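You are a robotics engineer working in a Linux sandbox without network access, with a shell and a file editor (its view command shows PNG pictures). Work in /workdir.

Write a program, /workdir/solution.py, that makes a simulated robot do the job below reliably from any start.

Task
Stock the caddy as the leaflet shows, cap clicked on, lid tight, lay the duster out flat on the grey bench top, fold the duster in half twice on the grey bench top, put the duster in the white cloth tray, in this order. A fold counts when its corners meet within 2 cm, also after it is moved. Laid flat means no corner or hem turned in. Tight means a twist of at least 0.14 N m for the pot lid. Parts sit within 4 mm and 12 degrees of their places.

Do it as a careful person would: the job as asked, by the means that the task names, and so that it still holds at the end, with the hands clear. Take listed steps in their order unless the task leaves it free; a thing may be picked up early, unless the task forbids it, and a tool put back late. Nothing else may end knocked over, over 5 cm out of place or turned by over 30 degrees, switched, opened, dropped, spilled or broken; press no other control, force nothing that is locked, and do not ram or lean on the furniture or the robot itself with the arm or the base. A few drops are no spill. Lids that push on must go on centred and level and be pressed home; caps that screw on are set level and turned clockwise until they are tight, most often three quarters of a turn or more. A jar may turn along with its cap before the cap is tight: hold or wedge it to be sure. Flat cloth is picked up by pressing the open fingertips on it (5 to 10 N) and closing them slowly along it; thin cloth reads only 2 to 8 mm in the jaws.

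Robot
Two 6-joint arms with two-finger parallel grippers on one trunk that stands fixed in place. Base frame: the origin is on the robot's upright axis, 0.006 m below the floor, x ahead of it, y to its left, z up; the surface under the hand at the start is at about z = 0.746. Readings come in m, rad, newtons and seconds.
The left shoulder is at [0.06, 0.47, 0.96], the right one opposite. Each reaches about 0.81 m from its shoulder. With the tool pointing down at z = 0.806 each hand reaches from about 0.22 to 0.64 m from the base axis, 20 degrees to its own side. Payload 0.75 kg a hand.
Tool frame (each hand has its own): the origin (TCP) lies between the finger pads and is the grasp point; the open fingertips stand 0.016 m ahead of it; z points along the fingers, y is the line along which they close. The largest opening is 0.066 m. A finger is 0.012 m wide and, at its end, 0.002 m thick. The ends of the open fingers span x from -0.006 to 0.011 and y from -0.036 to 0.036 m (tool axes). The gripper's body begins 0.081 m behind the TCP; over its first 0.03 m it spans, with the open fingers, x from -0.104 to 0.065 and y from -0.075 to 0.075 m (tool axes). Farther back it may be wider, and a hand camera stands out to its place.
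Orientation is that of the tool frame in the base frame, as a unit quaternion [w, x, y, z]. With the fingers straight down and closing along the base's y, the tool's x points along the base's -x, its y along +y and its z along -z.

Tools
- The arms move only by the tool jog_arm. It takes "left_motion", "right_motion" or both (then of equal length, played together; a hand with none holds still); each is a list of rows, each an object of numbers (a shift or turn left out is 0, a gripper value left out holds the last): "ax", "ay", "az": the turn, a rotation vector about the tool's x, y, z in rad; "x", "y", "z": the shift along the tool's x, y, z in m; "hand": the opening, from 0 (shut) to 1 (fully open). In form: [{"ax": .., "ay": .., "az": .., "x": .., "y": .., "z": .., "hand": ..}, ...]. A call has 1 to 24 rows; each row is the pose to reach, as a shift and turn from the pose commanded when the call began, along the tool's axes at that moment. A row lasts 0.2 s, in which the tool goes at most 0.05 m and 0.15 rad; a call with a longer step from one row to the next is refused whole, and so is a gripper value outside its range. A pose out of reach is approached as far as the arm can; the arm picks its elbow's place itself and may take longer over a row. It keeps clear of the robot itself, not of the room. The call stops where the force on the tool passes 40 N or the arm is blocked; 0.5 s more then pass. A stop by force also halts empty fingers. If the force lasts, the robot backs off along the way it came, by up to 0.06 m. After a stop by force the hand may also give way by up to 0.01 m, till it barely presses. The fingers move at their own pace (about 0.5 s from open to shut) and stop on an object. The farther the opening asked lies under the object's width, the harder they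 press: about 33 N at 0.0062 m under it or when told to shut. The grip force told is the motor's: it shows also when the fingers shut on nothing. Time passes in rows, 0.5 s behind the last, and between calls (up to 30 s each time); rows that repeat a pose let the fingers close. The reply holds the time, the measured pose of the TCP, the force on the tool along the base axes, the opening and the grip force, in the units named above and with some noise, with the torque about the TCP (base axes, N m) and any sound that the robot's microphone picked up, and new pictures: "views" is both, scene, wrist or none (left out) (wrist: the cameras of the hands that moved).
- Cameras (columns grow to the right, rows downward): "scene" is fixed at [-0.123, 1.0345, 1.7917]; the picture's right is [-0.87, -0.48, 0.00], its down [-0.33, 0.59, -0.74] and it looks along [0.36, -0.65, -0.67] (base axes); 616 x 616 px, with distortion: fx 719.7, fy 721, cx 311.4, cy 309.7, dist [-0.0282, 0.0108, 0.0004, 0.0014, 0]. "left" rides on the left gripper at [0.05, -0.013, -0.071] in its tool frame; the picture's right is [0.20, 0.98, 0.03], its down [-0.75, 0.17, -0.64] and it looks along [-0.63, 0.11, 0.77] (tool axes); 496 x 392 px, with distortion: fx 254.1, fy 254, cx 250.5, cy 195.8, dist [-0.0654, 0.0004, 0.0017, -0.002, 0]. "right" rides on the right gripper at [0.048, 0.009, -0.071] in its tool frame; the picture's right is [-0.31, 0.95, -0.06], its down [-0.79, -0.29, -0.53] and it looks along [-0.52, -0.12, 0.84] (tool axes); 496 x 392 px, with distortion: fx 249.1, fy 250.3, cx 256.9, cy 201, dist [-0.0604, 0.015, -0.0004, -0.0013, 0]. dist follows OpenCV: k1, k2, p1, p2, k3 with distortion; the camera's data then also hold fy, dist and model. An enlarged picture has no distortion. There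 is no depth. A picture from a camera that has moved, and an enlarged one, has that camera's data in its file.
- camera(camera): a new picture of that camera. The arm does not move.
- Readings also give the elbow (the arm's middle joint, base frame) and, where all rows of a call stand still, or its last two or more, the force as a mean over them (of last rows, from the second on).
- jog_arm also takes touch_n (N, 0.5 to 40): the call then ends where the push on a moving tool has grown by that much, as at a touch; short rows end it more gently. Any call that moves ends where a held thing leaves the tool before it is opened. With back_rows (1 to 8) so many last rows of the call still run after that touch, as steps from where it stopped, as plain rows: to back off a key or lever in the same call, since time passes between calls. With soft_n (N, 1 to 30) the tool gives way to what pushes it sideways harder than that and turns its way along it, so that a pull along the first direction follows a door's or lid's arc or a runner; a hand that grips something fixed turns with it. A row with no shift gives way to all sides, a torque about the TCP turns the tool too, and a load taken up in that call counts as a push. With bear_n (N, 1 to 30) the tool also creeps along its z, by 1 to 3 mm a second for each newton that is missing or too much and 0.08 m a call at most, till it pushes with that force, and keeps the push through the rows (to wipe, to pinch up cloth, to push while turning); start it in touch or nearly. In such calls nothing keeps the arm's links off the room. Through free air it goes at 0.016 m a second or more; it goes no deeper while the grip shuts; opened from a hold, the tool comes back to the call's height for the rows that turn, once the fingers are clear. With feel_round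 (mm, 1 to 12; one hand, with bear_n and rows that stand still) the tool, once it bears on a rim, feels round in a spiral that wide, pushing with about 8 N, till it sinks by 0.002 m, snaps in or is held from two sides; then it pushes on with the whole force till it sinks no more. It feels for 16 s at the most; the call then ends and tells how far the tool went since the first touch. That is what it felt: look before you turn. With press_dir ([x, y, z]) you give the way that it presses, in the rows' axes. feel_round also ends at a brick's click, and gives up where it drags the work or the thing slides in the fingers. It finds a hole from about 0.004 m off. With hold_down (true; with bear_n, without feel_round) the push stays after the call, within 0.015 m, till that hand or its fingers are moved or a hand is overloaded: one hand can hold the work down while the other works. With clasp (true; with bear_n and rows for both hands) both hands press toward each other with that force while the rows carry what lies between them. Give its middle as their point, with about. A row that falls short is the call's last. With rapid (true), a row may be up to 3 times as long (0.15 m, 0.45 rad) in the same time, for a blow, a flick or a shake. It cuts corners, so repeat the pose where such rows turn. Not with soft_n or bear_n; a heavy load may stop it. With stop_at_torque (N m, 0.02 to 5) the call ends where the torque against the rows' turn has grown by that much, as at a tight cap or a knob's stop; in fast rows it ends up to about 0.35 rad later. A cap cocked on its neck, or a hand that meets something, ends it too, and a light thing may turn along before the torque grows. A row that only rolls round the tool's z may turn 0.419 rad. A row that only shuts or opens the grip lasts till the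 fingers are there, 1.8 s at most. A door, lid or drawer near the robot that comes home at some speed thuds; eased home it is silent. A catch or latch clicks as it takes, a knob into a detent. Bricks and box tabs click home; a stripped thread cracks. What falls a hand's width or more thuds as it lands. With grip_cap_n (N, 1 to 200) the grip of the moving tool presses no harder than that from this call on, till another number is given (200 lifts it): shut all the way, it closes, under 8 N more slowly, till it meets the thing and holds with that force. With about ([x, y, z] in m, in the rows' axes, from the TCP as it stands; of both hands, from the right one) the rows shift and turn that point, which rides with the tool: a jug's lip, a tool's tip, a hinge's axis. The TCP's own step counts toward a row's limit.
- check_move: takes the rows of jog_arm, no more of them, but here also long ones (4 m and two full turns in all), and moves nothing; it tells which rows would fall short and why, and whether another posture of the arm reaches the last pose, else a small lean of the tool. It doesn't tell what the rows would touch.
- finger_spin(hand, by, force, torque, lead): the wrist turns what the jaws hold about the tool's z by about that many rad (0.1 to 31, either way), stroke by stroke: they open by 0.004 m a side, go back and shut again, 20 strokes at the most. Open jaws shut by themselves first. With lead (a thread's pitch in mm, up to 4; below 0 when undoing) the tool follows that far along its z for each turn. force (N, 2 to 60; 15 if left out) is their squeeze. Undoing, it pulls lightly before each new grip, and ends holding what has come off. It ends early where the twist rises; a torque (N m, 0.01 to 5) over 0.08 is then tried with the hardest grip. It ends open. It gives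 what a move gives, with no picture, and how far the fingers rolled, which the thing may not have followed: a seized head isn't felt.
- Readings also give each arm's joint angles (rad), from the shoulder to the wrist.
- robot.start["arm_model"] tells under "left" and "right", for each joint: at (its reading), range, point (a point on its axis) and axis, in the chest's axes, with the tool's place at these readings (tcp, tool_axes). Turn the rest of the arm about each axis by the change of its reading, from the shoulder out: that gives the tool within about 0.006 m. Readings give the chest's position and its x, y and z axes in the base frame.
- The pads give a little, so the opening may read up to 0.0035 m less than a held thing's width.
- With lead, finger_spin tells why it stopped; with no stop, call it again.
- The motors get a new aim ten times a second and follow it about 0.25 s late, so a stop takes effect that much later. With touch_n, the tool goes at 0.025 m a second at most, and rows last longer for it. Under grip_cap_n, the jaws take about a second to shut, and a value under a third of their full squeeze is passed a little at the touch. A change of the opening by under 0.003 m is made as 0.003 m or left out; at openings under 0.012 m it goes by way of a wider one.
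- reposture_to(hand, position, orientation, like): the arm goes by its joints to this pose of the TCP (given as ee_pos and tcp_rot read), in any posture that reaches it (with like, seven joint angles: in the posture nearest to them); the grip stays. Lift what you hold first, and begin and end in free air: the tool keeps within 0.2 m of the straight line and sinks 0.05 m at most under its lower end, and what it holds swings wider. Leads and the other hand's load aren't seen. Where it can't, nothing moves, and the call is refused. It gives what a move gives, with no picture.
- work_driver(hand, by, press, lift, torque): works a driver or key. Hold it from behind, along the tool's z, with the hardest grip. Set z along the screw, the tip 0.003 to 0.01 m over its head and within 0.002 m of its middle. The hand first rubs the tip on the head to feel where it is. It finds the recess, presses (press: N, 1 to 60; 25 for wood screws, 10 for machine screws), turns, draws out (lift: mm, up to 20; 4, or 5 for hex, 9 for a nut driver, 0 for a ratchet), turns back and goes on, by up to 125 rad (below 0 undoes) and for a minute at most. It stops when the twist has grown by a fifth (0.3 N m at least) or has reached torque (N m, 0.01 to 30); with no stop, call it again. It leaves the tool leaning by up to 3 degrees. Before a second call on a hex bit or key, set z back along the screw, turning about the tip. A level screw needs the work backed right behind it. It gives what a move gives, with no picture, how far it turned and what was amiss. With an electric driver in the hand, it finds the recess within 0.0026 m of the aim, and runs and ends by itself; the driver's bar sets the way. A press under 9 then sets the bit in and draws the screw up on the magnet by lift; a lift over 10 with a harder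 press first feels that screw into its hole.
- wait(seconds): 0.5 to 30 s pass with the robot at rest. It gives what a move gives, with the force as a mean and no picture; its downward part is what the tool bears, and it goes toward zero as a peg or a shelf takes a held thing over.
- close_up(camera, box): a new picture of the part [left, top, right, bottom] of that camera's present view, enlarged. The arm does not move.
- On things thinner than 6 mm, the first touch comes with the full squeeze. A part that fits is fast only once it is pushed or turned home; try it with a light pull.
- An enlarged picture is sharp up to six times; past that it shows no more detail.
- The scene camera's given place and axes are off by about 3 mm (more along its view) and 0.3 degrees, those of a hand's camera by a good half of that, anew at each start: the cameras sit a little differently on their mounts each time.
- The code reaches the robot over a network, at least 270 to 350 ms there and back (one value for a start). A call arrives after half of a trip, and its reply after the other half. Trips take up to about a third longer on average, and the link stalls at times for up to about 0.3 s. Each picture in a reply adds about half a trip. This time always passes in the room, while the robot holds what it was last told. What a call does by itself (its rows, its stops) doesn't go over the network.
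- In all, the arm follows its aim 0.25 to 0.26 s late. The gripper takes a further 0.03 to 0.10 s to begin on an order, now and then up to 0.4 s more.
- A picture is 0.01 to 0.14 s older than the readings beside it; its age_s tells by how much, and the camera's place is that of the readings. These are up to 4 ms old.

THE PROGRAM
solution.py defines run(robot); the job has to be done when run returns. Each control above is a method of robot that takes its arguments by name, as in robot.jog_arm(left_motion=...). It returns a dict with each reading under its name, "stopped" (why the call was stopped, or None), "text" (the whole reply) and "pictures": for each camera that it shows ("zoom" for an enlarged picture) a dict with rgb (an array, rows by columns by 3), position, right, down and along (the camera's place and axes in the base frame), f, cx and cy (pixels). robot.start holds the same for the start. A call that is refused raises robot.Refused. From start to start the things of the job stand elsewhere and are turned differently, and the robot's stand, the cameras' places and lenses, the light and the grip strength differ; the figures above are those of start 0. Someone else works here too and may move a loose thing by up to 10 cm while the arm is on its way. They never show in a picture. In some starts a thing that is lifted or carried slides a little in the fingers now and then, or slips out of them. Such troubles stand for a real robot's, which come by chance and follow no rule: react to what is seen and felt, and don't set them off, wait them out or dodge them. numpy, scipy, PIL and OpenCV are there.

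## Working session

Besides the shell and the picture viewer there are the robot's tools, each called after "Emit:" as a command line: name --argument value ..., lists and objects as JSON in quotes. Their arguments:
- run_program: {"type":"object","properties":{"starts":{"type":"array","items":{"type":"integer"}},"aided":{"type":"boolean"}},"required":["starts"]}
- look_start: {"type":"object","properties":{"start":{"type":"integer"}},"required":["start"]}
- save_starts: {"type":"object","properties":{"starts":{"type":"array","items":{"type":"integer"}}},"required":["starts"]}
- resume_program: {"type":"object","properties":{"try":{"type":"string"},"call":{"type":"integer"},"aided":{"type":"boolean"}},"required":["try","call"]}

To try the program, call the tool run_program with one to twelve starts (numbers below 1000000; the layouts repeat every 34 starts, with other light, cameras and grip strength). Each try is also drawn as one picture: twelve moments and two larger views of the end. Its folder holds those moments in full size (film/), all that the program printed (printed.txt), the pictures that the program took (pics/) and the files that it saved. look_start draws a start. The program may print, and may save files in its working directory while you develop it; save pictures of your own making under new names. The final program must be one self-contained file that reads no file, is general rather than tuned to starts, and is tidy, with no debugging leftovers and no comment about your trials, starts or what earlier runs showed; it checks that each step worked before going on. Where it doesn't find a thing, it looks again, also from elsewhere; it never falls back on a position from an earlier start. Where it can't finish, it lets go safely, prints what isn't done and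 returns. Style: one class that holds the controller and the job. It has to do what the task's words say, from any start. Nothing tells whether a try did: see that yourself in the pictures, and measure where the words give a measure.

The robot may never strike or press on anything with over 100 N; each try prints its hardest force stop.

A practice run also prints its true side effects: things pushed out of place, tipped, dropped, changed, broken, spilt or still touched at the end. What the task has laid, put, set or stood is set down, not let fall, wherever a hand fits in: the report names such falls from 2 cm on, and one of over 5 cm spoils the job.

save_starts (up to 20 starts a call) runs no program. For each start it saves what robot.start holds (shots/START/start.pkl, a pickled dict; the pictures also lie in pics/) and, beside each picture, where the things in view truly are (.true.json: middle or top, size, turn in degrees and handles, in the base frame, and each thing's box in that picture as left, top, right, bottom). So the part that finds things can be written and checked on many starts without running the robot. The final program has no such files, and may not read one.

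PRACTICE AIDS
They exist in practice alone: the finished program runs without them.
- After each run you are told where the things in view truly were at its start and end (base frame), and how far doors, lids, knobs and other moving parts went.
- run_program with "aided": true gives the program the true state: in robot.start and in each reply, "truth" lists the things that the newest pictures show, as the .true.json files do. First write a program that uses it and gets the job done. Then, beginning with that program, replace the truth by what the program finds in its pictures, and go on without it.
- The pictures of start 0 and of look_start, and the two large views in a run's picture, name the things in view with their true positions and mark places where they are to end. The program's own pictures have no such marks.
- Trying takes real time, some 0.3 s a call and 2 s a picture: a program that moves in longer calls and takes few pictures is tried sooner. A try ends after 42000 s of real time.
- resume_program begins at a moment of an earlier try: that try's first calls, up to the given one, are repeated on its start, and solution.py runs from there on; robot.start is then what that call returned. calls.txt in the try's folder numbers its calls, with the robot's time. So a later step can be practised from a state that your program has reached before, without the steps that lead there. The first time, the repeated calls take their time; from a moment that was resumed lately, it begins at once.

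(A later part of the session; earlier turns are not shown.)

```bash
cd /workdir && export PYTHONPATH=$PYTHONPATH:. && cat > tmp/e.py <<'EOF'
from dev.ed import *
put('src/70_cloth.py','towpath','')
put('src/70_cloth.py','tow_duster','''    def carry_duster(self, rim, hand):
        """Take the folded duster by its last crease, lift it over the tray's wall and lay it in; False if the arm can't."""
        frame, options = self.frame_of(rim, self.place["duster"][:3, 0]), []
        for goal in self.place["tray"], self.place["tray"] @ pose(about_z(np.pi), 0):
            stops = [base @ pose(np.eye(3), [x, 0, z]) for base, way in ((frame, LIFTING), (goal, LOWERING)) for x, z in way]
            options += [(merit, path, goal) for merit, path in
                        self.stances(hand, stops[0][:3, 3], frame[:3, 0], [stop @ inverse(stops[0]) for stop in stops[1:]])]
        if not options:
            return False
        _, path, goal = max(options, key=lambda option: option[0])
        path = [tips @ pose(turn(0.1 * frame[:3, 1] @ path[0][:3, :3]), 0) for tips in path]
        self.note('carry', wrap(bearing(goal[:, 0]) - bearing(frame[:, 0])), 'lean', np.arccos(-path[0][2, 2]))  #D
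        self.pinch(self.take_aim({hand: path[0]}, rim), 0.048, 3.0, {hand: frame[:3, 0]})
        self.snap('gripped', frame[:3, 3], (0.3, 0.2, 0.04))  #D
        self.sweep([{hand: tips} for tips in path[1:len(LIFTING)]], 0.016)
        self.check_hold([hand])
        self.place["duster"] = goal
        self.sweep([{hand: path[len(LIFTING)]}], 0.016)
        self.snap('over', goal[:3, 3], (0.3, 0.3, 0.2))  #D
        self.sweep([{hand: tips} for tips in path[len(LIFTING) + 1:]], 0.013)
        self.snap('down', goal[:3, 3], (0.22, 0.22, 0.04))  #D
        self.stroke({hand: path[-1]}, np.array([0.01, 0.02, 0.03, 0.03]), 0.0, {hand: 0.7 * goal[:3, 0]})
        self.sweep([self.raised({hand: self.tips(hand)}, 0.08)], touching=False)
        return True
''')
put('src/70_cloth.py','put_away','''    def put_away(self):
        """Carry the folded duster into the tray and slide it clear of the walls."""
        self.find_tray()
        hand = self.nearer_hand(self.place["tray"][:3, 3])
        for attempt in range(6):
            rim = self.see_in_tray(hand) if length((self.place["duster"] - self.place["tray"])[:3, 3]) < 0.1 else None
            tray = self.place["tray"] @ pose(about_z(np.pi * (self.place["tray"][:3, 0] @ self.place["duster"][:3, 0] < 0)), 0)
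            if rim is not None: self.note('in tray', outside_box(*carry(inverse(tray), rim).T[:2], TRAY_SIZE).max())  #D
            if rim is None:
                rim = self.see_duster()
                if not self.carry_duster(rim, hand):
                    self.shove(rim, hand, pose(tray[:3, :3], carry(self.site, -0.06 * SENSE[hand] * EY)))
            elif outside_box(*carry(inverse(tray), rim).T[:2], TRAY_SIZE).max() > (0.0 if self.mishaps or attempt > 2 else -0.006):
                self.shove(rim, hand, tray)
            else:
                return
        raise RuntimeError("the duster is not in the tray")
''')
sub('src/10_head.py',"# The duster's rim with no,","""# The ways of fingertips that hold the folded duster by its last crease: how far from the middle of its place, and how high.
LIFTING = [(0.052, 0.005), (0.052, 0.025), (0.04, 0.065), (0.005, 0.125), (-0.04, 0.17), (-0.04, 0.215)]
LOWERING = [(-0.08, 0.215), (-0.075, 0.175), (-0.05, 0.153), (0.0, 0.12), (0.046, 0.057), (0.064, 0.012)]
# The duster's rim with no,""")
EOF
python tmp/e.py && cat > tmp/r6.py <<'EOF'
STATE='/workdir/runs/109_start57/state_547_folded.pkl'
def experiment(j):
    at_call(j,'109_start57',575)
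    j.place['duster']=pose(about_z(-.75),[.44,-.07,j.level])
    j.put_away();j.snap('end',j.place['tray'][:3,3],(.22,.22,.03))
EOF
python build.py tmp/r6.py; grep -n -B3 -A1 'def carry_duster' src/70_cloth.py
```

```text
UNKNOWN in_tool
unused: {'work'} set()
719-
720-
721-
722:    def carry_duster(self, rim, hand):
723-        """Take the folded duster by its last crease, lift it over the tray's wall and lay it in; False if the arm can't."""
```

Emit:
resume_program --try "109_start57" --call 575 --aided true

```text
start 57: the program ran to its end; ended at 1172 s after 33 calls; force stops 0; side effects: none; picture: runs/111_start57/film.png
truly, at the start (base frame, m): care caddy middle [0.552, 0.241, 0.747], turned -105.0 degrees; spray can middle [0.53, 0.072, 0.783], turned 171.0 degrees; grease pot middle [0.322, 0.303, 0.758], turned -160.0 degrees; oil bottle middle [0.297, 0.017, 0.782], turned -89.0 degrees; wire brush middle [0.43, -0.414, 0.745], turned 42.0 degrees; brass rod middle [0.385, -0.414, 0.748], turned 42.0 degrees; polishing stone middle [0.332, -0.41, 0.738], turned 6.0 degrees; can cap middle [0.396, 0.013, 0.746], turned -72.0 degrees; pot lid middle [0.512, 0.389, 0.738], turned -11.0 degrees; duster middle [0.537, -0.112, 0.75], its own corners [[0.459, -0.037, 0.733], [0.445, -0.153, 0.736], [0.617, -0.122, 0.733], [0.621, -0.012, 0.739]], 27% lying open; grey bench top top [0.601, -0.057, 0.732], turned -84.0 degrees; white cloth tray top [0.704, -0.385, 0.736], turned -73.0 degrees; tool rest middle [0.373, -0.343, 0.738], turned -138.0 degrees
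truly, at the end (base frame, m): care caddy middle [0.623, 0.381, 0.747], turned -102.0 degrees; spray can middle [0.655, 0.441, 0.79], turned -161.0 degrees; grease pot middle [0.627, 0.321, 0.765], turned 104.0 degrees; oil bottle middle [0.642, 0.382, 0.789], turned 28.0 degrees; wire brush middle [0.605, 0.45, 0.795], turned 167.0 degrees; brass rod middle [0.594, 0.393, 0.794], turned 125.0 degrees; polishing stone middle [0.579, 0.332, 0.789], turned -12.0 degrees; can cap middle [0.655, 0.441, 0.833], turned -31.0 degrees; pot lid middle [0.627, 0.321, 0.789], turned 48.0 degrees; duster middle [0.703, -0.347, 0.752], its own corners [[0.652, -0.277, 0.733], [0.688, -0.246, 0.743], [0.668, -0.343, 0.737], [0.631, -0.313, 0.737]], 28% lying open; grey bench top top [0.601, -0.057, 0.732], turned -84.0 degrees; white cloth tray top [0.705, -0.389, 0.736], turned -73.0 degrees; cloth tray middle [0.705, -0.389, 0.745], turned -73.0 degrees; tool rest middle [0.375, -0.342, 0.738], turned -137.0 degrees
Traceback (most recent call last):
  File "solution.py", line 2995, in run
    try: experiment(job)
         ~~~~~~~~~~^^^^^
  File "solution.py", line 3010, in experiment
    j.put_away();j.snap('end',j.place['tray'][:3,3],(.22,.22,.03))
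    ~~~~~~~~~~^^
  File "solution.py", line 2784, in put_away
    self.shove(rim, hand, tray)
    ~~~~~~~~~~^^^^^^^^^^^^^^^^^
  File "solution.py", line 2731, in shove
    raise RuntimeError("the duster is out of reach")
RuntimeError: the duster is out of reach
```

```bash
cd /workdir && export PYTHONPATH=$PYTHONPATH:. && cat > tmp/c.sh <<'EOF'
R=$(ls runs | grep "^$1" | head -1); python tmp/tw.py $1 575 640; grep 'pinch\|GAP\|Error\|carry\|in tray' runs/$R/notes.txt | cut -c1-220;  python tmp/show.py 4 380 $R:$(grep SNAP runs/$R/notes.txt | sed 's/\[\([0-9]*\).*/\1/' | paste -sd,)
EOF
bash tmp/c.sh 111
```

```text
111_start57
576    6  -5   0 |  -3  -7   1 |   1  -6  12  z   1 top  23 tips [231. -56. 288.] None
586    6  -5   0 |  -4  -6   1 |   1  -5  14  z   1 top  23 tips [85. 58.  3.] 0.0595
587    6  -5   0 |  -3  -6   1 |   1  -4  14  z   1 top  22 tips [85. 58.  2.] 0.0595
588    7  -5   0 |  -3  -6   1 |   0  -5  13  z   1 top  22 tips [85. 58. 69.] 0.0595
596    6  -5   0 |  -4  -6   1 |   2  -6  13  z   1 top  26 tips [141.  66.   6.] 0.0095
597    6  -5   0 |  -3  -7   1 |   2  -5  13  z   1 top  25 tips [141.  67.   7.] 0.0088
599  105  40 -34 |   8  62 -34 | -43  42  23  z  35 top 221 tips [ 19.  39. 174.] 0.0088
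600  107  29 -34 | -16  83 -34 | -42  35  21  z  35 top 220 tips [ 15.  39. 174.] 0.0088
601  -30  65 -33 | -53  30 -33 | -44 -11  24  z  34 top 223 tips [ -6.  25. 178.] 0.0088
602  -56  62 -34 | -58  23 -34 | -42 -16  23  z  35 top 223 tips [-11.  23. 177.] None
603  -95  22   7 | -66 -19  -4 | -29 -34   0  z   5 top  46 tips [105.  48.   8.] 0.0088
605  -97  22   7 | -66 -15  -4 | -31 -36   0  z   5 top  49 tips [112.  51.   6.] 0.0297
606  -97  22   6 | -66 -15  -4 | -31 -36   0  z   5 top  52 tips [112.  48.  76.] 0.0297
[581 1113.8] cloth area 0.263 sides [174. 146. 181. 143.] dent 8 | (0.26, 23) [[329, -65, 2], [337, -70, 1], [336, -62, 1], [333, -67, 13]] ('GAP', [11, 8, 9, 13, 7, 13])
[591 1133.3] cloth area 0.267 sides [182. 144. 181. 143.] dent 7 | (0.26, 22) [[357, -8, 2], [361, -17, 1], [364, -9, 1], [359, -11, 14]] ('GAP', [12, 8, 9, 14, 7, 14])
[591 1133.3] carry -0.015 lean 0.5679
[597 1147.6] pinch right 0.048 3.0 0.0088 [ 2.3  1.9 -1.6] [ 2.82 -2.53  3.41] [ 466.92 -116.21] lean 0.5679
[608 1171.3] cloth area 0.304 sides [226. 136. 206. 148.] dent 22 | (0.28, 52) [[655, -276, 1], [691, -245, 11], [672, -342, 5], [634, -312, 5]] ('GAP', [41, 99, 48, 48, 68, 88])
[608 1171.3] in tray 0.0312
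    raise RuntimeError("the duster is out of reach")
RuntimeError: the duster is out of reach
```

View /workdir/tmp/o.png

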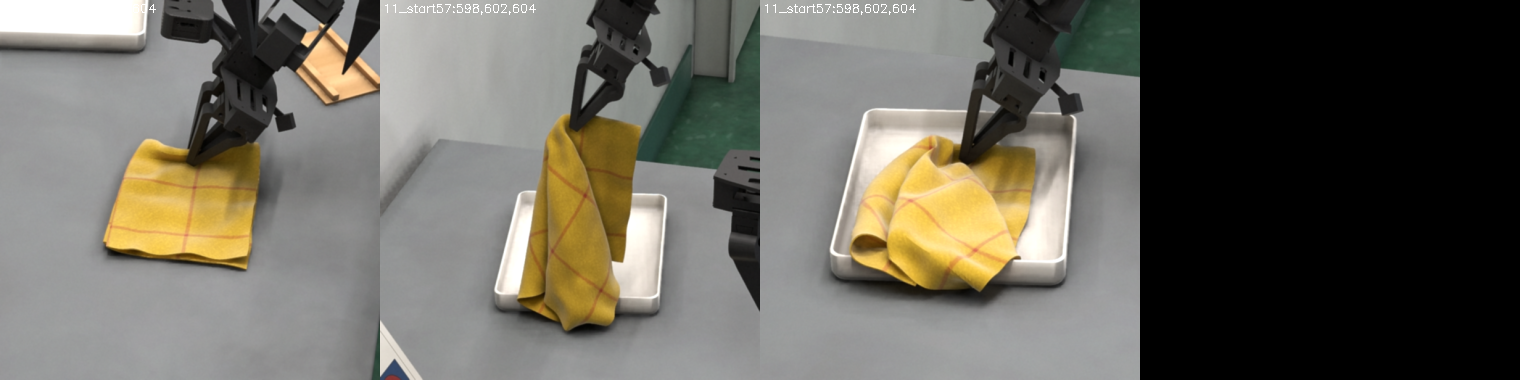

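```bash
cd /workdir && export PYTHONPATH=$PYTHONPATH:. && cat > tmp/e.py <<'EOF'
from dev.ed import *
import re
new=open('src/70_cloth.py').read();old=open('src_bak_108/70_cloth.py').read()
k='    def shove('
open('src/70_cloth.py','w').write(new[:new.index(k)]+old[old.index(k):])
h=open('src/10_head.py').read();h=re.sub(r'# The ways of fingertips that hold the folded.*\nLIFTING.*\nLOWERING.*\n','',h);open('src/10_head.py','w').write(h)
sub('src/70_cloth.py',"        heights = 0.008 + 0.04 * ramp(np.arange(40), -1, 4) * ramp(np.arange(40), 39, 34)\n","")
sub('src/70_cloth.py',"""            moves = [shifted(stop, height""","""            gone = np.arange(40) * length(path[20][:3, 3] - path[19][:3, 3])
            heights = np.minimum(0.016 + 0.7 * gone, np.interp(gone[::-1], *V['heights']))
            moves = [shifted(stop, height""")
sub('src/70_cloth.py',"0.056, 3.0, {hand: 0.5 * nose[:3, 0]})","0.048, 3.0, {hand: nose[:3, 0]})")
sub('src/70_cloth.py',"middle + 0.07 * way","middle + 0.08 * way")
sub('src/70_cloth.py',"self.play({hand: [self.aim[hand]] * 3}, {hand: 0.04})","self.play({hand: [self.aim[hand]] * 3}, {hand: 0.03})")
EOF
python tmp/e.py && cat > tmp/r6.py <<'EOF'
STATE='/workdir/runs/109_start57/state_547_folded.pkl'
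def experiment(j):
    V.update(next_variant())
    at_call(j,'109_start57',575)
    j.place['duster']=pose(about_z(-.75),[.44,-.07,j.level])
    sweep=j.sweep
    def parts(stops,*a,**k):
        if len(stops)<30: return sweep(stops,*a,**k)
        for s in (stops[:28],stops[28:32],stops[32:35],stops[35:]): sweep(s,*a,**k);j.snap('tow',j.tips('right')[:3,3]-[0,-.05,.04],(.2,.2,.08))
    j.sweep=parts
    j.tow_duster(j.see_duster(),'right');j.see_in_tray('right');j.snap('end',j.place['tray'][:3,3],(.22,.22,.03))
EOF
cat > tmp/queue.txt <<'EOF'
heights=((0,.012,.025,.045),(.008,.045,.07,.095))
heights=((0,.05),(.008,.048))
heights=((0,.015,.04),(.008,.045,.07))
EOF
python build.py tmp/r6.py
```

```text
UNKNOWN in_tool
unused: {'work'} set()
```

Emit:
resume_program --try "109_start57" --call 575 --aided true

```text
start 57: the program ran to its end; ended at 1107 s after 3 calls; force stops 0; side effects: none; picture: runs/112_start57/film.png
truly, at the start (base frame, m): care caddy middle [0.552, 0.241, 0.747], turned -105.0 degrees; spray can middle [0.53, 0.072, 0.783], turned 171.0 degrees; grease pot middle [0.322, 0.303, 0.758], turned -160.0 degrees; oil bottle middle [0.297, 0.017, 0.782], turned -89.0 degrees; wire brush middle [0.43, -0.414, 0.745], turned 42.0 degrees; brass rod middle [0.385, -0.414, 0.748], turned 42.0 degrees; polishing stone middle [0.332, -0.41, 0.738], turned 6.0 degrees; can cap middle [0.396, 0.013, 0.746], turned -72.0 degrees; pot lid middle [0.512, 0.389, 0.738], turned -11.0 degrees; duster middle [0.537, -0.112, 0.75], its own corners [[0.459, -0.037, 0.733], [0.445, -0.153, 0.736], [0.617, -0.122, 0.733], [0.621, -0.012, 0.739]], 27% lying open; grey bench top top [0.601, -0.057, 0.732], turned -84.0 degrees;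 white cloth tray top [0.704, -0.385, 0.736], turned -73.0 degrees; tool rest middle [0.373, -0.343, 0.738], turned -138.0 degrees
truly, at the end (base frame, m): care caddy middle [0.623, 0.381, 0.747], turned -102.0 degrees; spray can middle [0.655, 0.441, 0.79], turned -161.0 degrees; grease pot middle [0.627, 0.321, 0.765], turned 104.0 degrees; oil bottle middle [0.642, 0.382, 0.789], turned 28.0 degrees; wire brush middle [0.605, 0.45, 0.795], turned 167.0 degrees; brass rod middle [0.594, 0.393, 0.794], turned 125.0 degrees; polishing stone middle [0.579, 0.332, 0.789], turned -12.0 degrees; can cap middle [0.655, 0.441, 0.833], turned -31.0 degrees; pot lid middle [0.627, 0.321, 0.789], turned 48.0 degrees; duster middle [0.435, -0.076, 0.737], its own corners [[0.327, -0.065, 0.734], [0.335, -0.07, 0.733], [0.334, -0.062, 0.733], [0.331, -0.067, 0.745]], 26% lying open; grey bench top top [0.601, -0.057, 0.732], turned -84.0 degrees; white cloth tray top [0.704, -0.385, 0.736], turned -73.0 degrees; tool rest middle [0.375, -0.342, 0.738], turned -137.0 degrees; cloth tray middle [0.704, -0.385, 0.745], turned -73.0 degrees
Traceback (most recent call last):
  File "solution.py", line 3010, in run
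    try: experiment(job)
         ~~~~~~~~~~^^^^^
  File "solution.py", line 3031, in experiment
    j.tow_duster(j.see_duster(),'right');j.see_in_tray('right');j.snap('end',j.place['tray'][:3,3],(.22,.22,.03))
    ~~~~~~~~~~~~^^^^^^^^^^^^^^^^^^^^^^^^
  File "solution.py", line 2759, in tow_duster
    raise RuntimeError("the tray is out of reach")
RuntimeError: the tray is out of reach
```

Emit:
resume_program --try "109_start57" --call 575 --aided true

```text
start 57: the program ran to its end; ended at 1140 s after 23 calls; force stops 0; side effects: none; picture: runs/113_start57/film.png
truly, at the start (base frame, m): care caddy middle [0.552, 0.241, 0.747], turned -105.0 degrees; spray can middle [0.53, 0.072, 0.783], turned 171.0 degrees; grease pot middle [0.322, 0.303, 0.758], turned -160.0 degrees; oil bottle middle [0.297, 0.017, 0.782], turned -89.0 degrees; wire brush middle [0.43, -0.414, 0.745], turned 42.0 degrees; brass rod middle [0.385, -0.414, 0.748], turned 42.0 degrees; polishing stone middle [0.332, -0.41, 0.738], turned 6.0 degrees; can cap middle [0.396, 0.013, 0.746], turned -72.0 degrees; pot lid middle [0.512, 0.389, 0.738], turned -11.0 degrees; duster middle [0.537, -0.112, 0.75], its own corners [[0.459, -0.037, 0.733], [0.445, -0.153, 0.736], [0.617, -0.122, 0.733], [0.621, -0.012, 0.739]], 27% lying open; grey bench top top [0.601, -0.057, 0.732], turned -84.0 degrees; white cloth tray top [0.704, -0.385, 0.736], turned -73.0 degrees; tool rest middle [0.373, -0.343, 0.738], turned -138.0 degrees
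truly, at the end (base frame, m): care caddy middle [0.623, 0.381, 0.747], turned -102.0 degrees; spray can middle [0.655, 0.441, 0.79], turned -161.0 degrees; grease pot middle [0.627, 0.321, 0.765], turned 104.0 degrees; oil bottle middle [0.642, 0.382, 0.789], turned 28.0 degrees; wire brush middle [0.605, 0.45, 0.795], turned 167.0 degrees; brass rod middle [0.594, 0.393, 0.794], turned 125.0 degrees; polishing stone middle [0.579, 0.332, 0.789], turned -12.0 degrees; can cap middle [0.655, 0.441, 0.833], turned -31.0 degrees; pot lid middle [0.627, 0.321, 0.789], turned 48.0 degrees; duster middle [0.709, -0.386, 0.74], its own corners [[0.628, -0.311, 0.739], [0.63, -0.318, 0.737], [0.633, -0.314, 0.737], [0.627, -0.329, 0.752]], 26% lying open; grey bench top top [0.601, -0.057, 0.732], turned -84.0 degrees; white cloth tray top [0.704, -0.385, 0.736], turned -73.0 degrees; cloth tray middle [0.704, -0.385, 0.745], turned -73.0 degrees; tool rest middle [0.375, -0.342, 0.738], turned -137.0 degrees
```

```bash
cd /workdir && export PYTHONPATH=$PYTHONPATH:. && cat > tmp/c.sh <<'EOF'
A=""; for n in "$@"; do R=$(ls runs | grep "^$n" | head -1); python tmp/tw.py $n 575 640 | grep -v None; grep 'VARI\|GAP\|Error\|carry\|in tray' runs/$R/notes.txt | grep -v '^.578' | cut -c1-220; A="$A $R:$(grep SNAP runs/$R/notes.txt | tail -n +2 | sed 's/\[\([0-9]*\).*/\1/' | paste -sd,)"; done; python tmp/show.py 5 310 $A
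EOF
bash tmp/c.sh 112 113
```

```text
112_start57
576    6  -5   0 |  -3  -7   1 |   1  -6  12  z   1 top  23 tips [224. -46. 288.] 0.0655
VARIANT heights=((0,.012,.025,.045),(.008,.045,.07,.095))
    raise RuntimeError("the tray is out of reach")
RuntimeError: the tray is out of reach
113_start57
576    6  -5   0 |  -3  -7   1 |   1  -6  12  z   1 top  23 tips [224. -46. 288.] 0.0655
582    6  -5   0 |  -3  -7   1 |   1  -6  11  z   1 top  22 tips [158.  65.   5.] 0.0473
583    6  -6   0 |  -3  -7   1 |   2  -6  12  z   1 top  25 tips [142.  64.   5.] 0.0091
584    6  -5   0 |  -2  -7   1 |   2  -6  13  z   1 top  25 tips [143.  65.   7.] 0.0084
586    7  -6   0 |  -3  -6   1 |   8  -6  14  z   1 top  54 tips [152.  62.  41.] 0.008
588    4  -4   6 |  -3  -5   4 |   6 -10  23  z   3 top  53 tips [150.  57.  39.] 0.008
590    2  -4  -1 |  -4  -3   7 |  12  -8   9  z  22 top  55 tips [144.  58.  22.] 0.008
592    3  -4   0 |  -4  -4   3 |  14  -8  16  z   5 top  27 tips [161.  66.   9.] 0.0084
594    3  -4   0 |  -4  -4   2 |  14  -9  15  z   5 top  27 tips [164.  65.   7.] 0.0304
VARIANT heights=((0,.05),(.008,.048))
[597 1138.6] cloth area 0.25 sides [180. 136. 174. 141.] dent 6 | (0.26, 27) [[631, -310, 7], [634, -317, 5], [637, -313, 5], [631, -328, 20]] ('GAP', [22, 5, 7, 22, 7, 18])Traceback (most recent call last):
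  File "/workdir/tmp/show.py", line 9, in <module>
    if n[0]=='f': L+=[cv2.imread(f) for f in sorted(glob.glob(f'runs/{run}/fit_{int(n[1:]):03d}_*'))]
       ~^^^
IndexError: string index out of range
```

View /workdir/tmp/o.png

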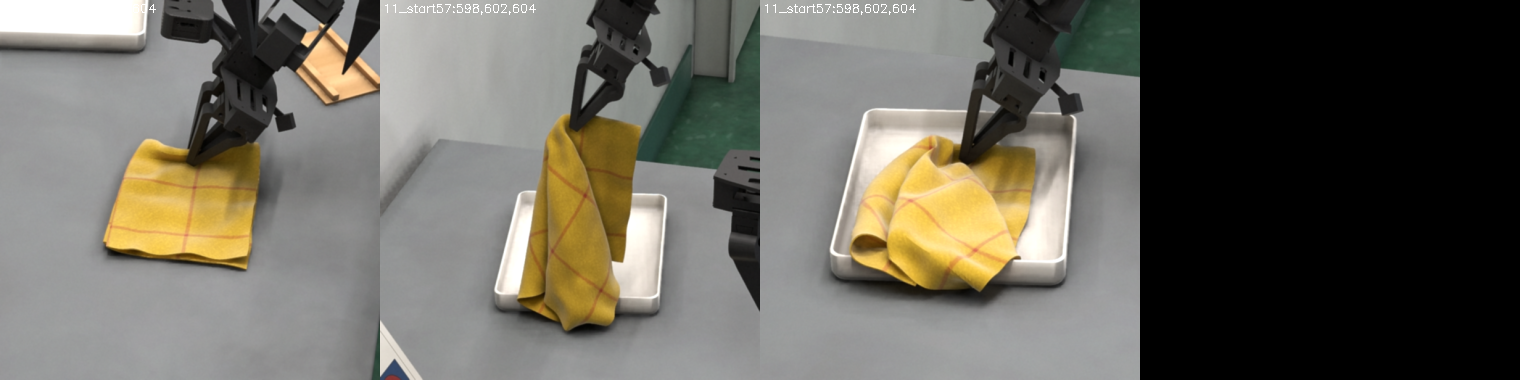

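```bash
cd /workdir && export PYTHONPATH=$PYTHONPATH:. && cat > tmp/e.py <<'EOF'
from dev.ed import *
sub('src/70_cloth.py',"[shifted(move, 0.005 * UP) for move in moves[3::4]])","[shifted(stop, 0.04 * UP) @ inverse(nose) for stop in path[3::4]])")
EOF
python tmp/e.py; cat > tmp/queue.txt <<'EOF'
heights=((0,.012,.025,.045),(.008,.045,.07,.095))
heights=((0,.015,.04),(.008,.045,.07))
EOF
python build.py tmp/r6.py
```

```text
UNKNOWN in_tool
unused: {'work'} set()
```

Emit:
resume_program --try "109_start57" --call 575 --aided true

```text
start 57: the program ran to its end; ended at 1141 s after 24 calls; force stops 0; side effects: none; picture: runs/114_start57/film.png
truly, at the start (base frame, m): care caddy middle [0.552, 0.241, 0.747], turned -105.0 degrees; spray can middle [0.53, 0.072, 0.783], turned 171.0 degrees; grease pot middle [0.322, 0.303, 0.758], turned -160.0 degrees; oil bottle middle [0.297, 0.017, 0.782], turned -89.0 degrees; wire brush middle [0.43, -0.414, 0.745], turned 42.0 degrees; brass rod middle [0.385, -0.414, 0.748], turned 42.0 degrees; polishing stone middle [0.332, -0.41, 0.738], turned 6.0 degrees; can cap middle [0.396, 0.013, 0.746], turned -72.0 degrees; pot lid middle [0.512, 0.389, 0.738], turned -11.0 degrees; duster middle [0.537, -0.112, 0.75], its own corners [[0.459, -0.037, 0.733], [0.445, -0.153, 0.736], [0.617, -0.122, 0.733], [0.621, -0.012, 0.739]], 27% lying open; grey bench top top [0.601, -0.057, 0.732], turned -84.0 degrees; white cloth tray top [0.704, -0.385, 0.736], turned -73.0 degrees; tool rest middle [0.373, -0.343, 0.738], turned -138.0 degrees
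truly, at the end (base frame, m): care caddy middle [0.623, 0.381, 0.747], turned -102.0 degrees; spray can middle [0.655, 0.441, 0.79], turned -161.0 degrees; grease pot middle [0.627, 0.321, 0.765], turned 104.0 degrees; oil bottle middle [0.642, 0.382, 0.789], turned 28.0 degrees; wire brush middle [0.605, 0.45, 0.795], turned 167.0 degrees; brass rod middle [0.594, 0.393, 0.794], turned 125.0 degrees; polishing stone middle [0.579, 0.332, 0.789], turned -12.0 degrees; can cap middle [0.655, 0.441, 0.833], turned -31.0 degrees; pot lid middle [0.627, 0.321, 0.789], turned 48.0 degrees; duster middle [0.708, -0.391, 0.74], its own corners [[0.624, -0.318, 0.739], [0.625, -0.328, 0.738], [0.627, -0.325, 0.737], [0.624, -0.333, 0.753]], 26% lying open; grey bench top top [0.601, -0.057, 0.732], turned -84.0 degrees; white cloth tray top [0.704, -0.385, 0.736], turned -73.0 degrees; cloth tray middle [0.704, -0.385, 0.745], turned -73.0 degrees; tool rest middle [0.375, -0.342, 0.738], turned -137.0 degrees
```

Emit:
resume_program --try "109_start57" --call 575 --aided true

```text
start 57: the program ran to its end; ended at 1140 s after 23 calls; force stops 0; side effects: none; picture: runs/115_start57/film.png
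truly, at the start (base frame, m): care caddy middle [0.552, 0.241, 0.747], turned -105.0 degrees; spray can middle [0.53, 0.072, 0.783], turned 171.0 degrees; grease pot middle [0.322, 0.303, 0.758], turned -160.0 degrees; oil bottle middle [0.297, 0.017, 0.782], turned -89.0 degrees; wire brush middle [0.43, -0.414, 0.745], turned 42.0 degrees; brass rod middle [0.385, -0.414, 0.748], turned 42.0 degrees; polishing stone middle [0.332, -0.41, 0.738], turned 6.0 degrees; can cap middle [0.396, 0.013, 0.746], turned -72.0 degrees; pot lid middle [0.512, 0.389, 0.738], turned -11.0 degrees; duster middle [0.537, -0.112, 0.75], its own corners [[0.459, -0.037, 0.733], [0.445, -0.153, 0.736], [0.617, -0.122, 0.733], [0.621, -0.012, 0.739]], 27% lying open; grey bench top top [0.601, -0.057, 0.732], turned -84.0 degrees; white cloth tray top [0.704, -0.385, 0.736], turned -73.0 degrees; tool rest middle [0.373, -0.343, 0.738], turned -138.0 degrees
truly, at the end (base frame, m): care caddy middle [0.623, 0.381, 0.747], turned -102.0 degrees; spray can middle [0.655, 0.441, 0.79], turned -161.0 degrees; grease pot middle [0.627, 0.321, 0.765], turned 104.0 degrees; oil bottle middle [0.642, 0.382, 0.789], turned 28.0 degrees; wire brush middle [0.605, 0.45, 0.795], turned 167.0 degrees; brass rod middle [0.594, 0.393, 0.794], turned 125.0 degrees; polishing stone middle [0.579, 0.332, 0.789], turned -12.0 degrees; can cap middle [0.655, 0.441, 0.833], turned -31.0 degrees; pot lid middle [0.627, 0.321, 0.789], turned 48.0 degrees; duster middle [0.709, -0.388, 0.74], its own corners [[0.625, -0.315, 0.739], [0.627, -0.324, 0.737], [0.629, -0.319, 0.737], [0.624, -0.332, 0.752]], 26% lying open; grey bench top top [0.601, -0.057, 0.732], turned -84.0 degrees; white cloth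 tray top [0.704, -0.385, 0.736], turned -73.0 degrees; cloth tray middle [0.704, -0.385, 0.745], turned -73.0 degrees; tool rest middle [0.375, -0.342, 0.738], turned -137.0 degrees
```

```bash
cd /workdir && export PYTHONPATH=$PYTHONPATH:. && bash tmp/c.sh 114 115
```

```text
114_start57
576    6  -5   0 |  -3  -7   1 |   1  -6  12  z   1 top  23 tips [225. -45. 287.] 0.0655
583    6  -6   0 |  -3  -7   1 |   3  -5  14  z   1 top  23 tips [147.  65.   5.] 0.0091
584    6  -6   0 |  -3  -7   1 |   3  -6  14  z   1 top  23 tips [146.  65.   6.] 0.0088
586    6  -7   0 |  -3  -6   2 |   3  -6  11  z   1 top 109 tips [106.  51.  98.] 0.0084
587    5  -4   1 |  -6  -3   0 |   1  -3  14  z   1 top 105 tips [127.  58.  94.] 0.0084
589   -2  -2   8 | -11  -2   6 |  -1  -5  25  z   8 top  99 tips [130.  58.  81.] 0.0084
591    3  -4   1 |  -8  -2   2 |   7  -5  17  z   5 top 107 tips [112.  52.  93.] 0.0084
593    3  -3   1 |  -8  -2   2 |   8  -4  17  z   5 top  28 tips [154.  67.   9.] 0.0084
595    3  -3   1 |  -8  -2   2 |   8  -5  16  z   5 top  28 tips [156.  66.   7.] 0.0304
596    2  -3   1 |  -8  -1   2 |   7  -5  16  z   5 top  28 tips [157.  69.  79.] 0.0304
VARIANT heights=((0,.012,.025,.045),(.008,.045,.07,.095))
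[598 1140.0] cloth area 0.25 sides [179. 139. 176. 136.] dent 9 | (0.26, 28) [[628, -317, 7], [629, -327, 6], [631, -324, 5], [628, -332, 21]] ('GAP', [20, 3, 10, 18, 7, 15])
115_start57
576    6  -5   0 |  -3  -7   1 |   1  -6  12  z   1 top  23 tips [225. -45. 287.] 0.0655
582    6  -5   0 |  -2  -6   1 |   1  -6  12  z   1 top  24 tips [159.  65.   5.] 0.0476
583    6  -6   0 |  -3  -7   1 |   4  -6  14  z   1 top  23 tips [146.  64.   5.] 0.0091
584    6  -6   0 |  -3  -7   1 |   3  -6  14  z   1 top  23 tips [146.  65.   7.] 0.0088
586    5  -5   0 |  -3  -5   1 |   7  -6  12  z   1 top  76 tips [147.  59.  63.] 0.0084
588    2  -3   8 |  -6  -4   5 |   2  -8  25  z   2 top  75 tips [142.  57.  62.] 0.0084
590    4  -4   0 |  -4  -3   2 |  12  -7  16  z   5 top  77 tips [136.  58.  61.] 0.0084
592    4  -3   0 |  -5  -3   2 |  13  -6  17  z   5 top  28 tips [159.  66.   9.] 0.0084
594    4  -3   0 |  -4  -3   2 |  13  -7  15  z   5 top  27 tips [161.  65.   7.] 0.0304
595    4  -3   0 |  -5  -3   2 |  12  -8  15  z   5 top  27 tips [162.  64.  77.] 0.0304
VARIANT heights=((0,.015,.04),(.008,.045,.07))
[597 1138.3] cloth area 0.252 sides [180. 138. 175. 139.] dent 9 | (0.26, 27) [[629, -314, 7], [631, -323, 5], [633, -318, 5], [628, -331, 20]] ('GAP', [21, 5, 9, 20, 6, 17])
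```

View /workdir/tmp/o.png

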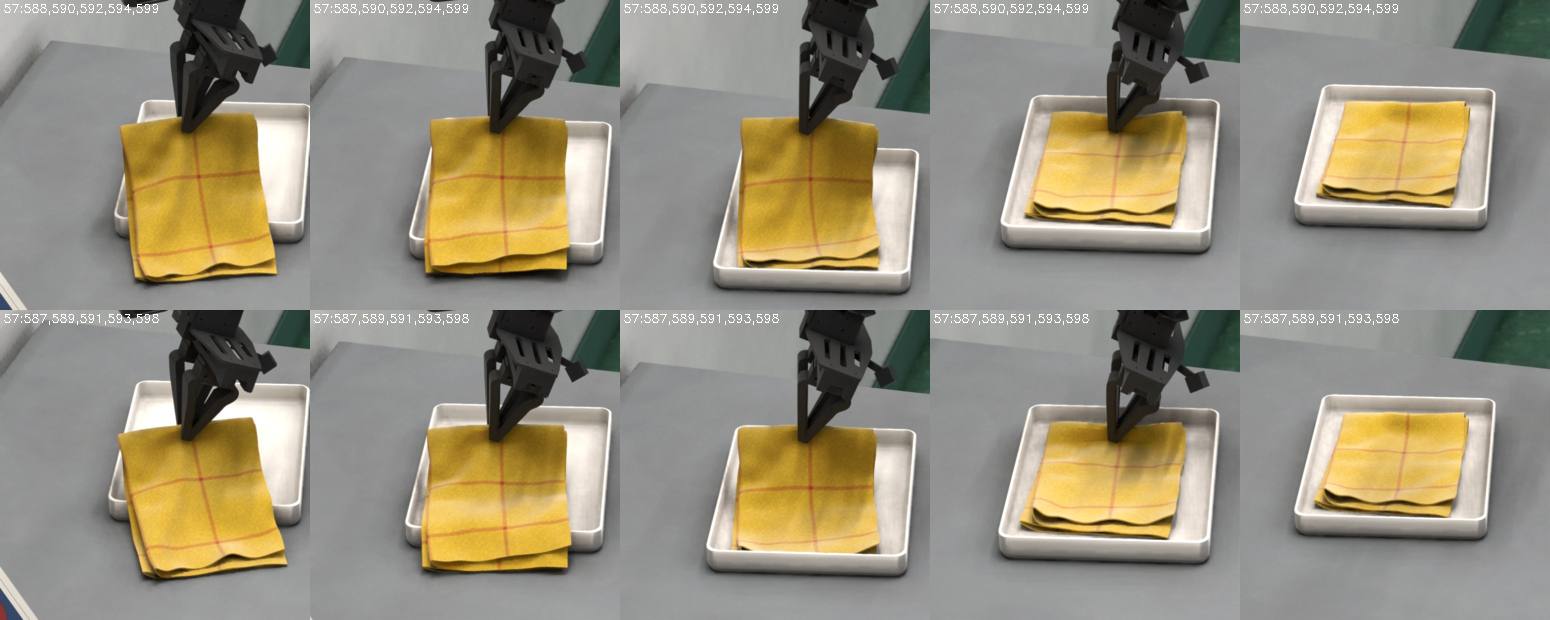

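```bash
cd /workdir && export PYTHONPATH=$PYTHONPATH:. && cat > tmp/e.py <<'EOF'
from dev.ed import *
sub('src/70_cloth.py',"pose(np.eye(3), (DUSTER_SIZE[1] / 4 - 0.036) * EX)","pose(np.eye(3), [DUSTER_SIZE[1] / 4 - V.get('nose', 0.036), -V['aside'], 0])")
sub('src/70_cloth.py',"+ 0.008 * np.cross(UP, way)","+ (0.004 - 1.4 * V['aside']) * np.cross(UP, way)")
sub('src/70_cloth.py',"0.048, 3.0, {hand: nose[:3, 0]})","V.get('nose', 0.036) + 0.012, 3.0, {hand: nose[:3, 0]})")
EOF
python tmp/e.py; cat > tmp/queue.txt <<'EOF'
heights=((0,.012,.025,.045),(.008,.045,.07,.09)),aside=.022
EOF
python build.py tmp/r6.py
```

```text
UNKNOWN in_tool
unused: {'work'} set()
```

Emit:
resume_program --try "109_start57" --call 575 --aided true

```text
start 57: the program ran to its end; ended at 1140 s after 23 calls; force stops 0; side effects: none; picture: runs/116_start57/film.png
truly, at the start (base frame, m): care caddy middle [0.552, 0.241, 0.747], turned -105.0 degrees; spray can middle [0.53, 0.072, 0.783], turned 171.0 degrees; grease pot middle [0.322, 0.303, 0.758], turned -160.0 degrees; oil bottle middle [0.297, 0.017, 0.782], turned -89.0 degrees; wire brush middle [0.43, -0.414, 0.745], turned 42.0 degrees; brass rod middle [0.385, -0.414, 0.748], turned 42.0 degrees; polishing stone middle [0.332, -0.41, 0.738], turned 6.0 degrees; can cap middle [0.396, 0.013, 0.746], turned -72.0 degrees; pot lid middle [0.512, 0.389, 0.738], turned -11.0 degrees; duster middle [0.537, -0.112, 0.75], its own corners [[0.459, -0.037, 0.733], [0.445, -0.153, 0.736], [0.617, -0.122, 0.733], [0.621, -0.012, 0.739]], 27% lying open; grey bench top top [0.601, -0.057, 0.732], turned -84.0 degrees; white cloth tray top [0.704, -0.385, 0.736], turned -73.0 degrees; tool rest middle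 [0.373, -0.343, 0.738], turned -138.0 degrees
truly, at the end (base frame, m): care caddy middle [0.623, 0.381, 0.747], turned -102.0 degrees; spray can middle [0.655, 0.441, 0.79], turned -161.0 degrees; grease pot middle [0.627, 0.321, 0.765], turned 104.0 degrees; oil bottle middle [0.642, 0.382, 0.789], turned 28.0 degrees; wire brush middle [0.605, 0.45, 0.795], turned 167.0 degrees; brass rod middle [0.594, 0.393, 0.794], turned 125.0 degrees; polishing stone middle [0.579, 0.332, 0.789], turned -12.0 degrees; can cap middle [0.655, 0.441, 0.833], turned -31.0 degrees; pot lid middle [0.627, 0.321, 0.789], turned 48.0 degrees; duster middle [0.693, -0.397, 0.74], its own corners [[0.6, -0.337, 0.739], [0.602, -0.346, 0.737], [0.604, -0.34, 0.737], [0.602, -0.353, 0.753]], 26% lying open; grey bench top top [0.601, -0.057, 0.732], turned -84.0 degrees; white cloth tray top [0.704, -0.385, 0.736], turned -73.0 degrees; cloth tray middle [0.704, -0.385, 0.745], turned -73.0 degrees; tool rest middle [0.375, -0.342, 0.738], turned -137.0 degrees
```

```bash
cd /workdir && export PYTHONPATH=$PYTHONPATH:. && bash tmp/c.sh 116
```

```text
116_start57
576    6  -5   0 |  -3  -7   1 |   1  -6  12  z   1 top  23 tips [225. -45. 287.] 0.0655
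583    6  -6   0 |  -3  -7   1 |   1  -6  14  z   1 top  25 tips [140.  44.   5.] 0.0088
584    6  -6   0 |  -3  -6   1 |   2  -5  14  z   1 top  26 tips [141.  46.   7.] 0.0088
586    6  -5   1 |  -4  -6   1 |   6  -5  17  z   1 top 102 tips [134.  42.  86.] 0.0088
588    0  -4  10 |  -8  -4   9 |   6  -8  23  z  13 top 108 tips [133.  42.  81.] 0.0088
590    4  -5   0 |  -5  -3   2 |   9  -8  16  z   5 top 106 tips [115.  42.  88.] 0.0088
592    5  -4   0 |  -4  -3   3 |  11  -7  17  z   5 top  35 tips [157.  47.   9.] 0.0088
594    5  -4   0 |  -4  -3   2 |  11  -7  16  z   5 top  28 tips [158.  49.  10.] 0.0297
VARIANT heights=((0,.012,.025,.045),(.008,.045,.07,.09)),aside=.022
[597 1138.4] cloth area 0.249 sides [177. 136. 176. 139.] dent 6 | (0.26, 28) [[604, -336, 7], [606, -345, 5], [608, -339, 5], [606, -352, 21]] ('GAP', [21, 6, 9, 20, 5, 17])
```

View /workdir/tmp/o.png

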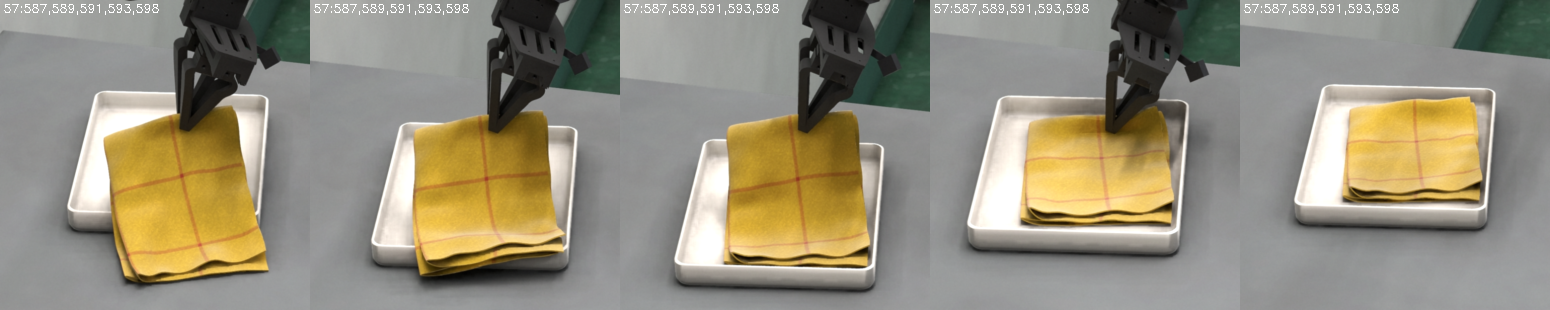

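```bash
cd /workdir && export PYTHONPATH=$PYTHONPATH:. && cat > tmp/e.py <<'EOF'
from dev.ed import *
f='src/70_cloth.py'
sub(f,"pose(np.eye(3), [DUSTER_SIZE[1] / 4 - V.get('nose', 0.036), -V['aside'], 0])","pose(np.eye(3), (DUSTER_SIZE[1] / 4 - 0.036) * EX)")
sub(f,"middle + 0.08 * way + (0.004 - 1.4 * V['aside']) * np.cross(UP, way)","middle + 0.077 * way")
sub(f,"V.get('nose', 0.036) + 0.012, 3.0","0.048, 3.0")
sub(f,"np.interp(gone[::-1], *V['heights'])","np.interp(gone[::-1], (0.0, 0.012, 0.025, 0.045), (0.008, 0.045, 0.07, 0.09))")
sub(f,"_, drawn, beyond = FOLDS","_, drawn, offset = FOLDS")
sub(f,"(beyond - arc[-1, 0] - ends[hand]) * EX)","offset - (arc[-1, 0] + ends[hand]) * EX)")
sub('src/10_head.py',"""# For each fold: how far the hands point ahead, how far they draw the duster in as they lift it, and how far they lay it beyond its end.
FOLDS = [(0.05, 0.0, 0.0), (-0.15, 0.075, 0.006)]""","""# For each fold: how far the hands point ahead, how far they draw the duster in as they lift it, and where they lay its
# end from the other one, to allow for the way that the layers creep when they are carried.
FOLDS = [(0.05, 0.0, np.array([-0.001, -0.008, 0.0])), (-0.15, 0.075, np.array([0.006, 0.0, 0.0]))]""")
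EOF
python tmp/e.py; python build.py -; cat > tmp/t11.py <<'EOF'
from tmp.lay4 import *
import time
last={int(r.split('start')[1])%34:r for r in RUNS};ims=[]
for k,r in last.items():
    if len(sys.argv)>1 and str(k) not in sys.argv[1:]: continue
    j=state(r,'site');j.folds=0;j.note=lambda *a:0;t=time.time();j.stocker='left'
    j.move_caddy(j.caddy_home);n=[]
    for left in range(3,-1,-1):
        tow=j.choose_site(j.tows() if left else ())
        if not tow: break
        j.move_caddy(j.towed(*tow[:2]));n.append(round(length(tow[1]),2))
    t=time.time()-t
    near={h:j.site@pose(np.eye(3),[-.136,-.177*SENSE[h],0]) for h in HANDS}
    S=[*ENTRY,*j.arc(),*j.arc()[-1]+LEAVING[3:]]
    R={h:np.array([j.side_room(h,near[h],s) for s in S]) for h in HANDS}
    j.folds=1;ex=[]
    try: f=j.folding_place(carry(j.site,.068*EX));ex=[carry(f,box_corners((.354,.136,0))[:4])];f=f[:2,3].round(2)
    except Exception as e: f=e
    print(k,[float(x) for x in n],[(''.join(str(round(s*10)) for s in R[h][:,1]),int(R[h][:,0].min()*1e3)) for h in HANDS],f,round(t,1))
    ims.append(draw(j,f'{k} {r}',ex))
sheet(ims)
EOF
sed -i 's/room(name, self.place\[name\], 0.07)/room(name, self.place[name], 0.06)/; s/0.6 \* room("caddy", caddy, 0.12)/0.6 * room("caddy", caddy, 0.15)/' src/70_cloth.py; python build.py -; python tmp/t11.py
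```

```text
UNKNOWN in_tool
unused: {'work'} set()
UNKNOWN in_tool
unused: {'work'} set()
0 [0.07] [('011000000000110000000', 13), ('000000000000000000000', 19)] [0.45 0.  ] 1.5Traceback (most recent call last):
  File "/workdir/tmp/t11.py", line 7, in <module>
    j.move_caddy(j.caddy_home);n=[]
                 ^^^^^^^^^^^^
AttributeError: 'Dev' object has no attribute 'caddy_home'
```

View /workdir/tmp/o.png

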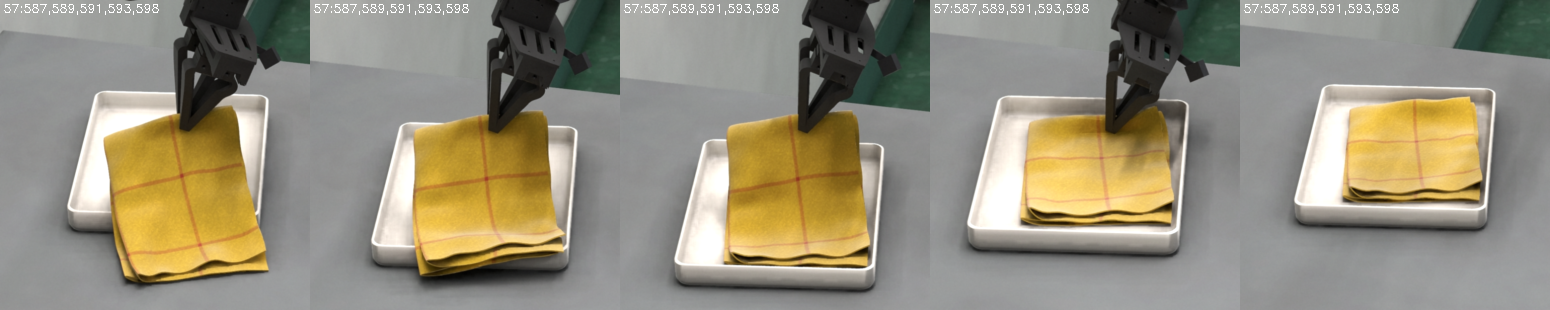

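```bash
cd /workdir && export PYTHONPATH=$PYTHONPATH:. && sed -i "s/    j.move_caddy(j.caddy_home);n=\[\]/    j.__dict__.setdefault('caddy_home',j.caddy0[1]);j.move_caddy(j.caddy_home);n=[]/" tmp/t11.py && python tmp/t11.py
```

```text
0 [0.07] [('011000000000110000000', 13), ('000000000000000000000', 19)] [0.45 0.  ] 1.6
1 [0.16] [('000000000000000000000', 15), ('054553000000000000200', -3)] [0.45 0.  ] 2.3
2 [0.22] [('022000000444402321322', 12), ('022100000000000000440', 12)] [0.42 0.  ] 2.4
3 [0.13] [('000000000000000000000', 23), ('000000000000000000000', 14)] [0.44 0.  ] 1.8
4 [0.07] [('000000000000000000000', 22), ('000000100000000000440', 13)] [0.47 0.  ] 2.1
5 [0.07] [('000000000000000012233', 13), ('000000000000000000450', 12)] [0.45 0.  ] 1.5
6 [] [('000000000000000000101', 12), ('033111000000000000100', 12)] [0.45 0.  ] 0.5
7 [0.19] [('000000000000000000000', 14), ('001000000000000000200', 12)] [0.47 0.  ] 1.2
8 [0.22, 0.04] [('432001000124441000020', 12), ('000000000000000000000', 46)] [ 0.42 -0.05] 3.2
10 [0.16] [('011000000033000000000', 12), ('023111100000000000200', 12)] [0.42 0.  ] 1.6
11 [0.16] [('000000000000000000001', 13), ('055221100000000000000', 9)] [0.42 0.  ] 1.2
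12 [0.13] [('000000000000000000000', 21), ('022111100000000000010', 13)] [0.44 0.  ] 1.8
13 [0.1] [('000000000000000000002', 12), ('044220000000000000340', 14)] [0.44 0.  ] 1.8
14 [0.07] [('000000000000000000001', 14), ('000000000000000000200', 14)] [0.45 0.  ] 1.4
15 [0.1] [('000000000000000000000', 28), ('000000000000000000200', 14)] [0.44 0.  ] 1.2
17 [] [('100000000000110000000', 12), ('000000000000000000000', 19)] [0.47 0.  ] 0.3
18 [0.07, 0.07] [('000000000000000000000', 26), ('022111100000000000200', 13)] [0.5 0. ] 2.2
19 [0.13] [('000000000000000000000', 41), ('055220100000000000321', 10)] [ 0.47 -0.08] 1.3
20 [0.19] [('000000000000000000101', 12), ('000000000000000000120', 12)] [0.45 0.  ] 1.4
21 [] [('000000000000000001221', 13), ('033111100000000000100', 12)] [0.44 0.  ] 0.4
22 [0.1] [('322000000444502200112', 12), ('000000100000000000200', 12)] [0.44 0.  ] 1.7
23 [0.16] [('000000000000000000000', 35), ('000001100000000000200', 15)] [0.45 0.  ] 1.3
24 [0.1] [('000000000000000000000', 18), ('000001100000000005240', -1)] [ 0.45 -0.08] 1.4
27 [0.04] [('000000000000000000001', 12), ('011111100000000000010', 13)] [0.45 0.  ] 1.7
28 [0.16] [('000000000000000000000', 18), ('001000100000000000210', 12)] [0.42 0.  ] 1.7
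30 [0.1] [('011000000044400000111', 12), ('000000000000000000220', -36)] [0.48 0.  ] 2.0
32 [0.16] [('000000000000000000212', 15), ('044111100000000000100', 12)] [0.47 0.  ] 1.5
33 [0.13] [('322000000044400012220', 13), ('000000000000000000200', 14)] [ 0.44 -0.05] 2.0
```

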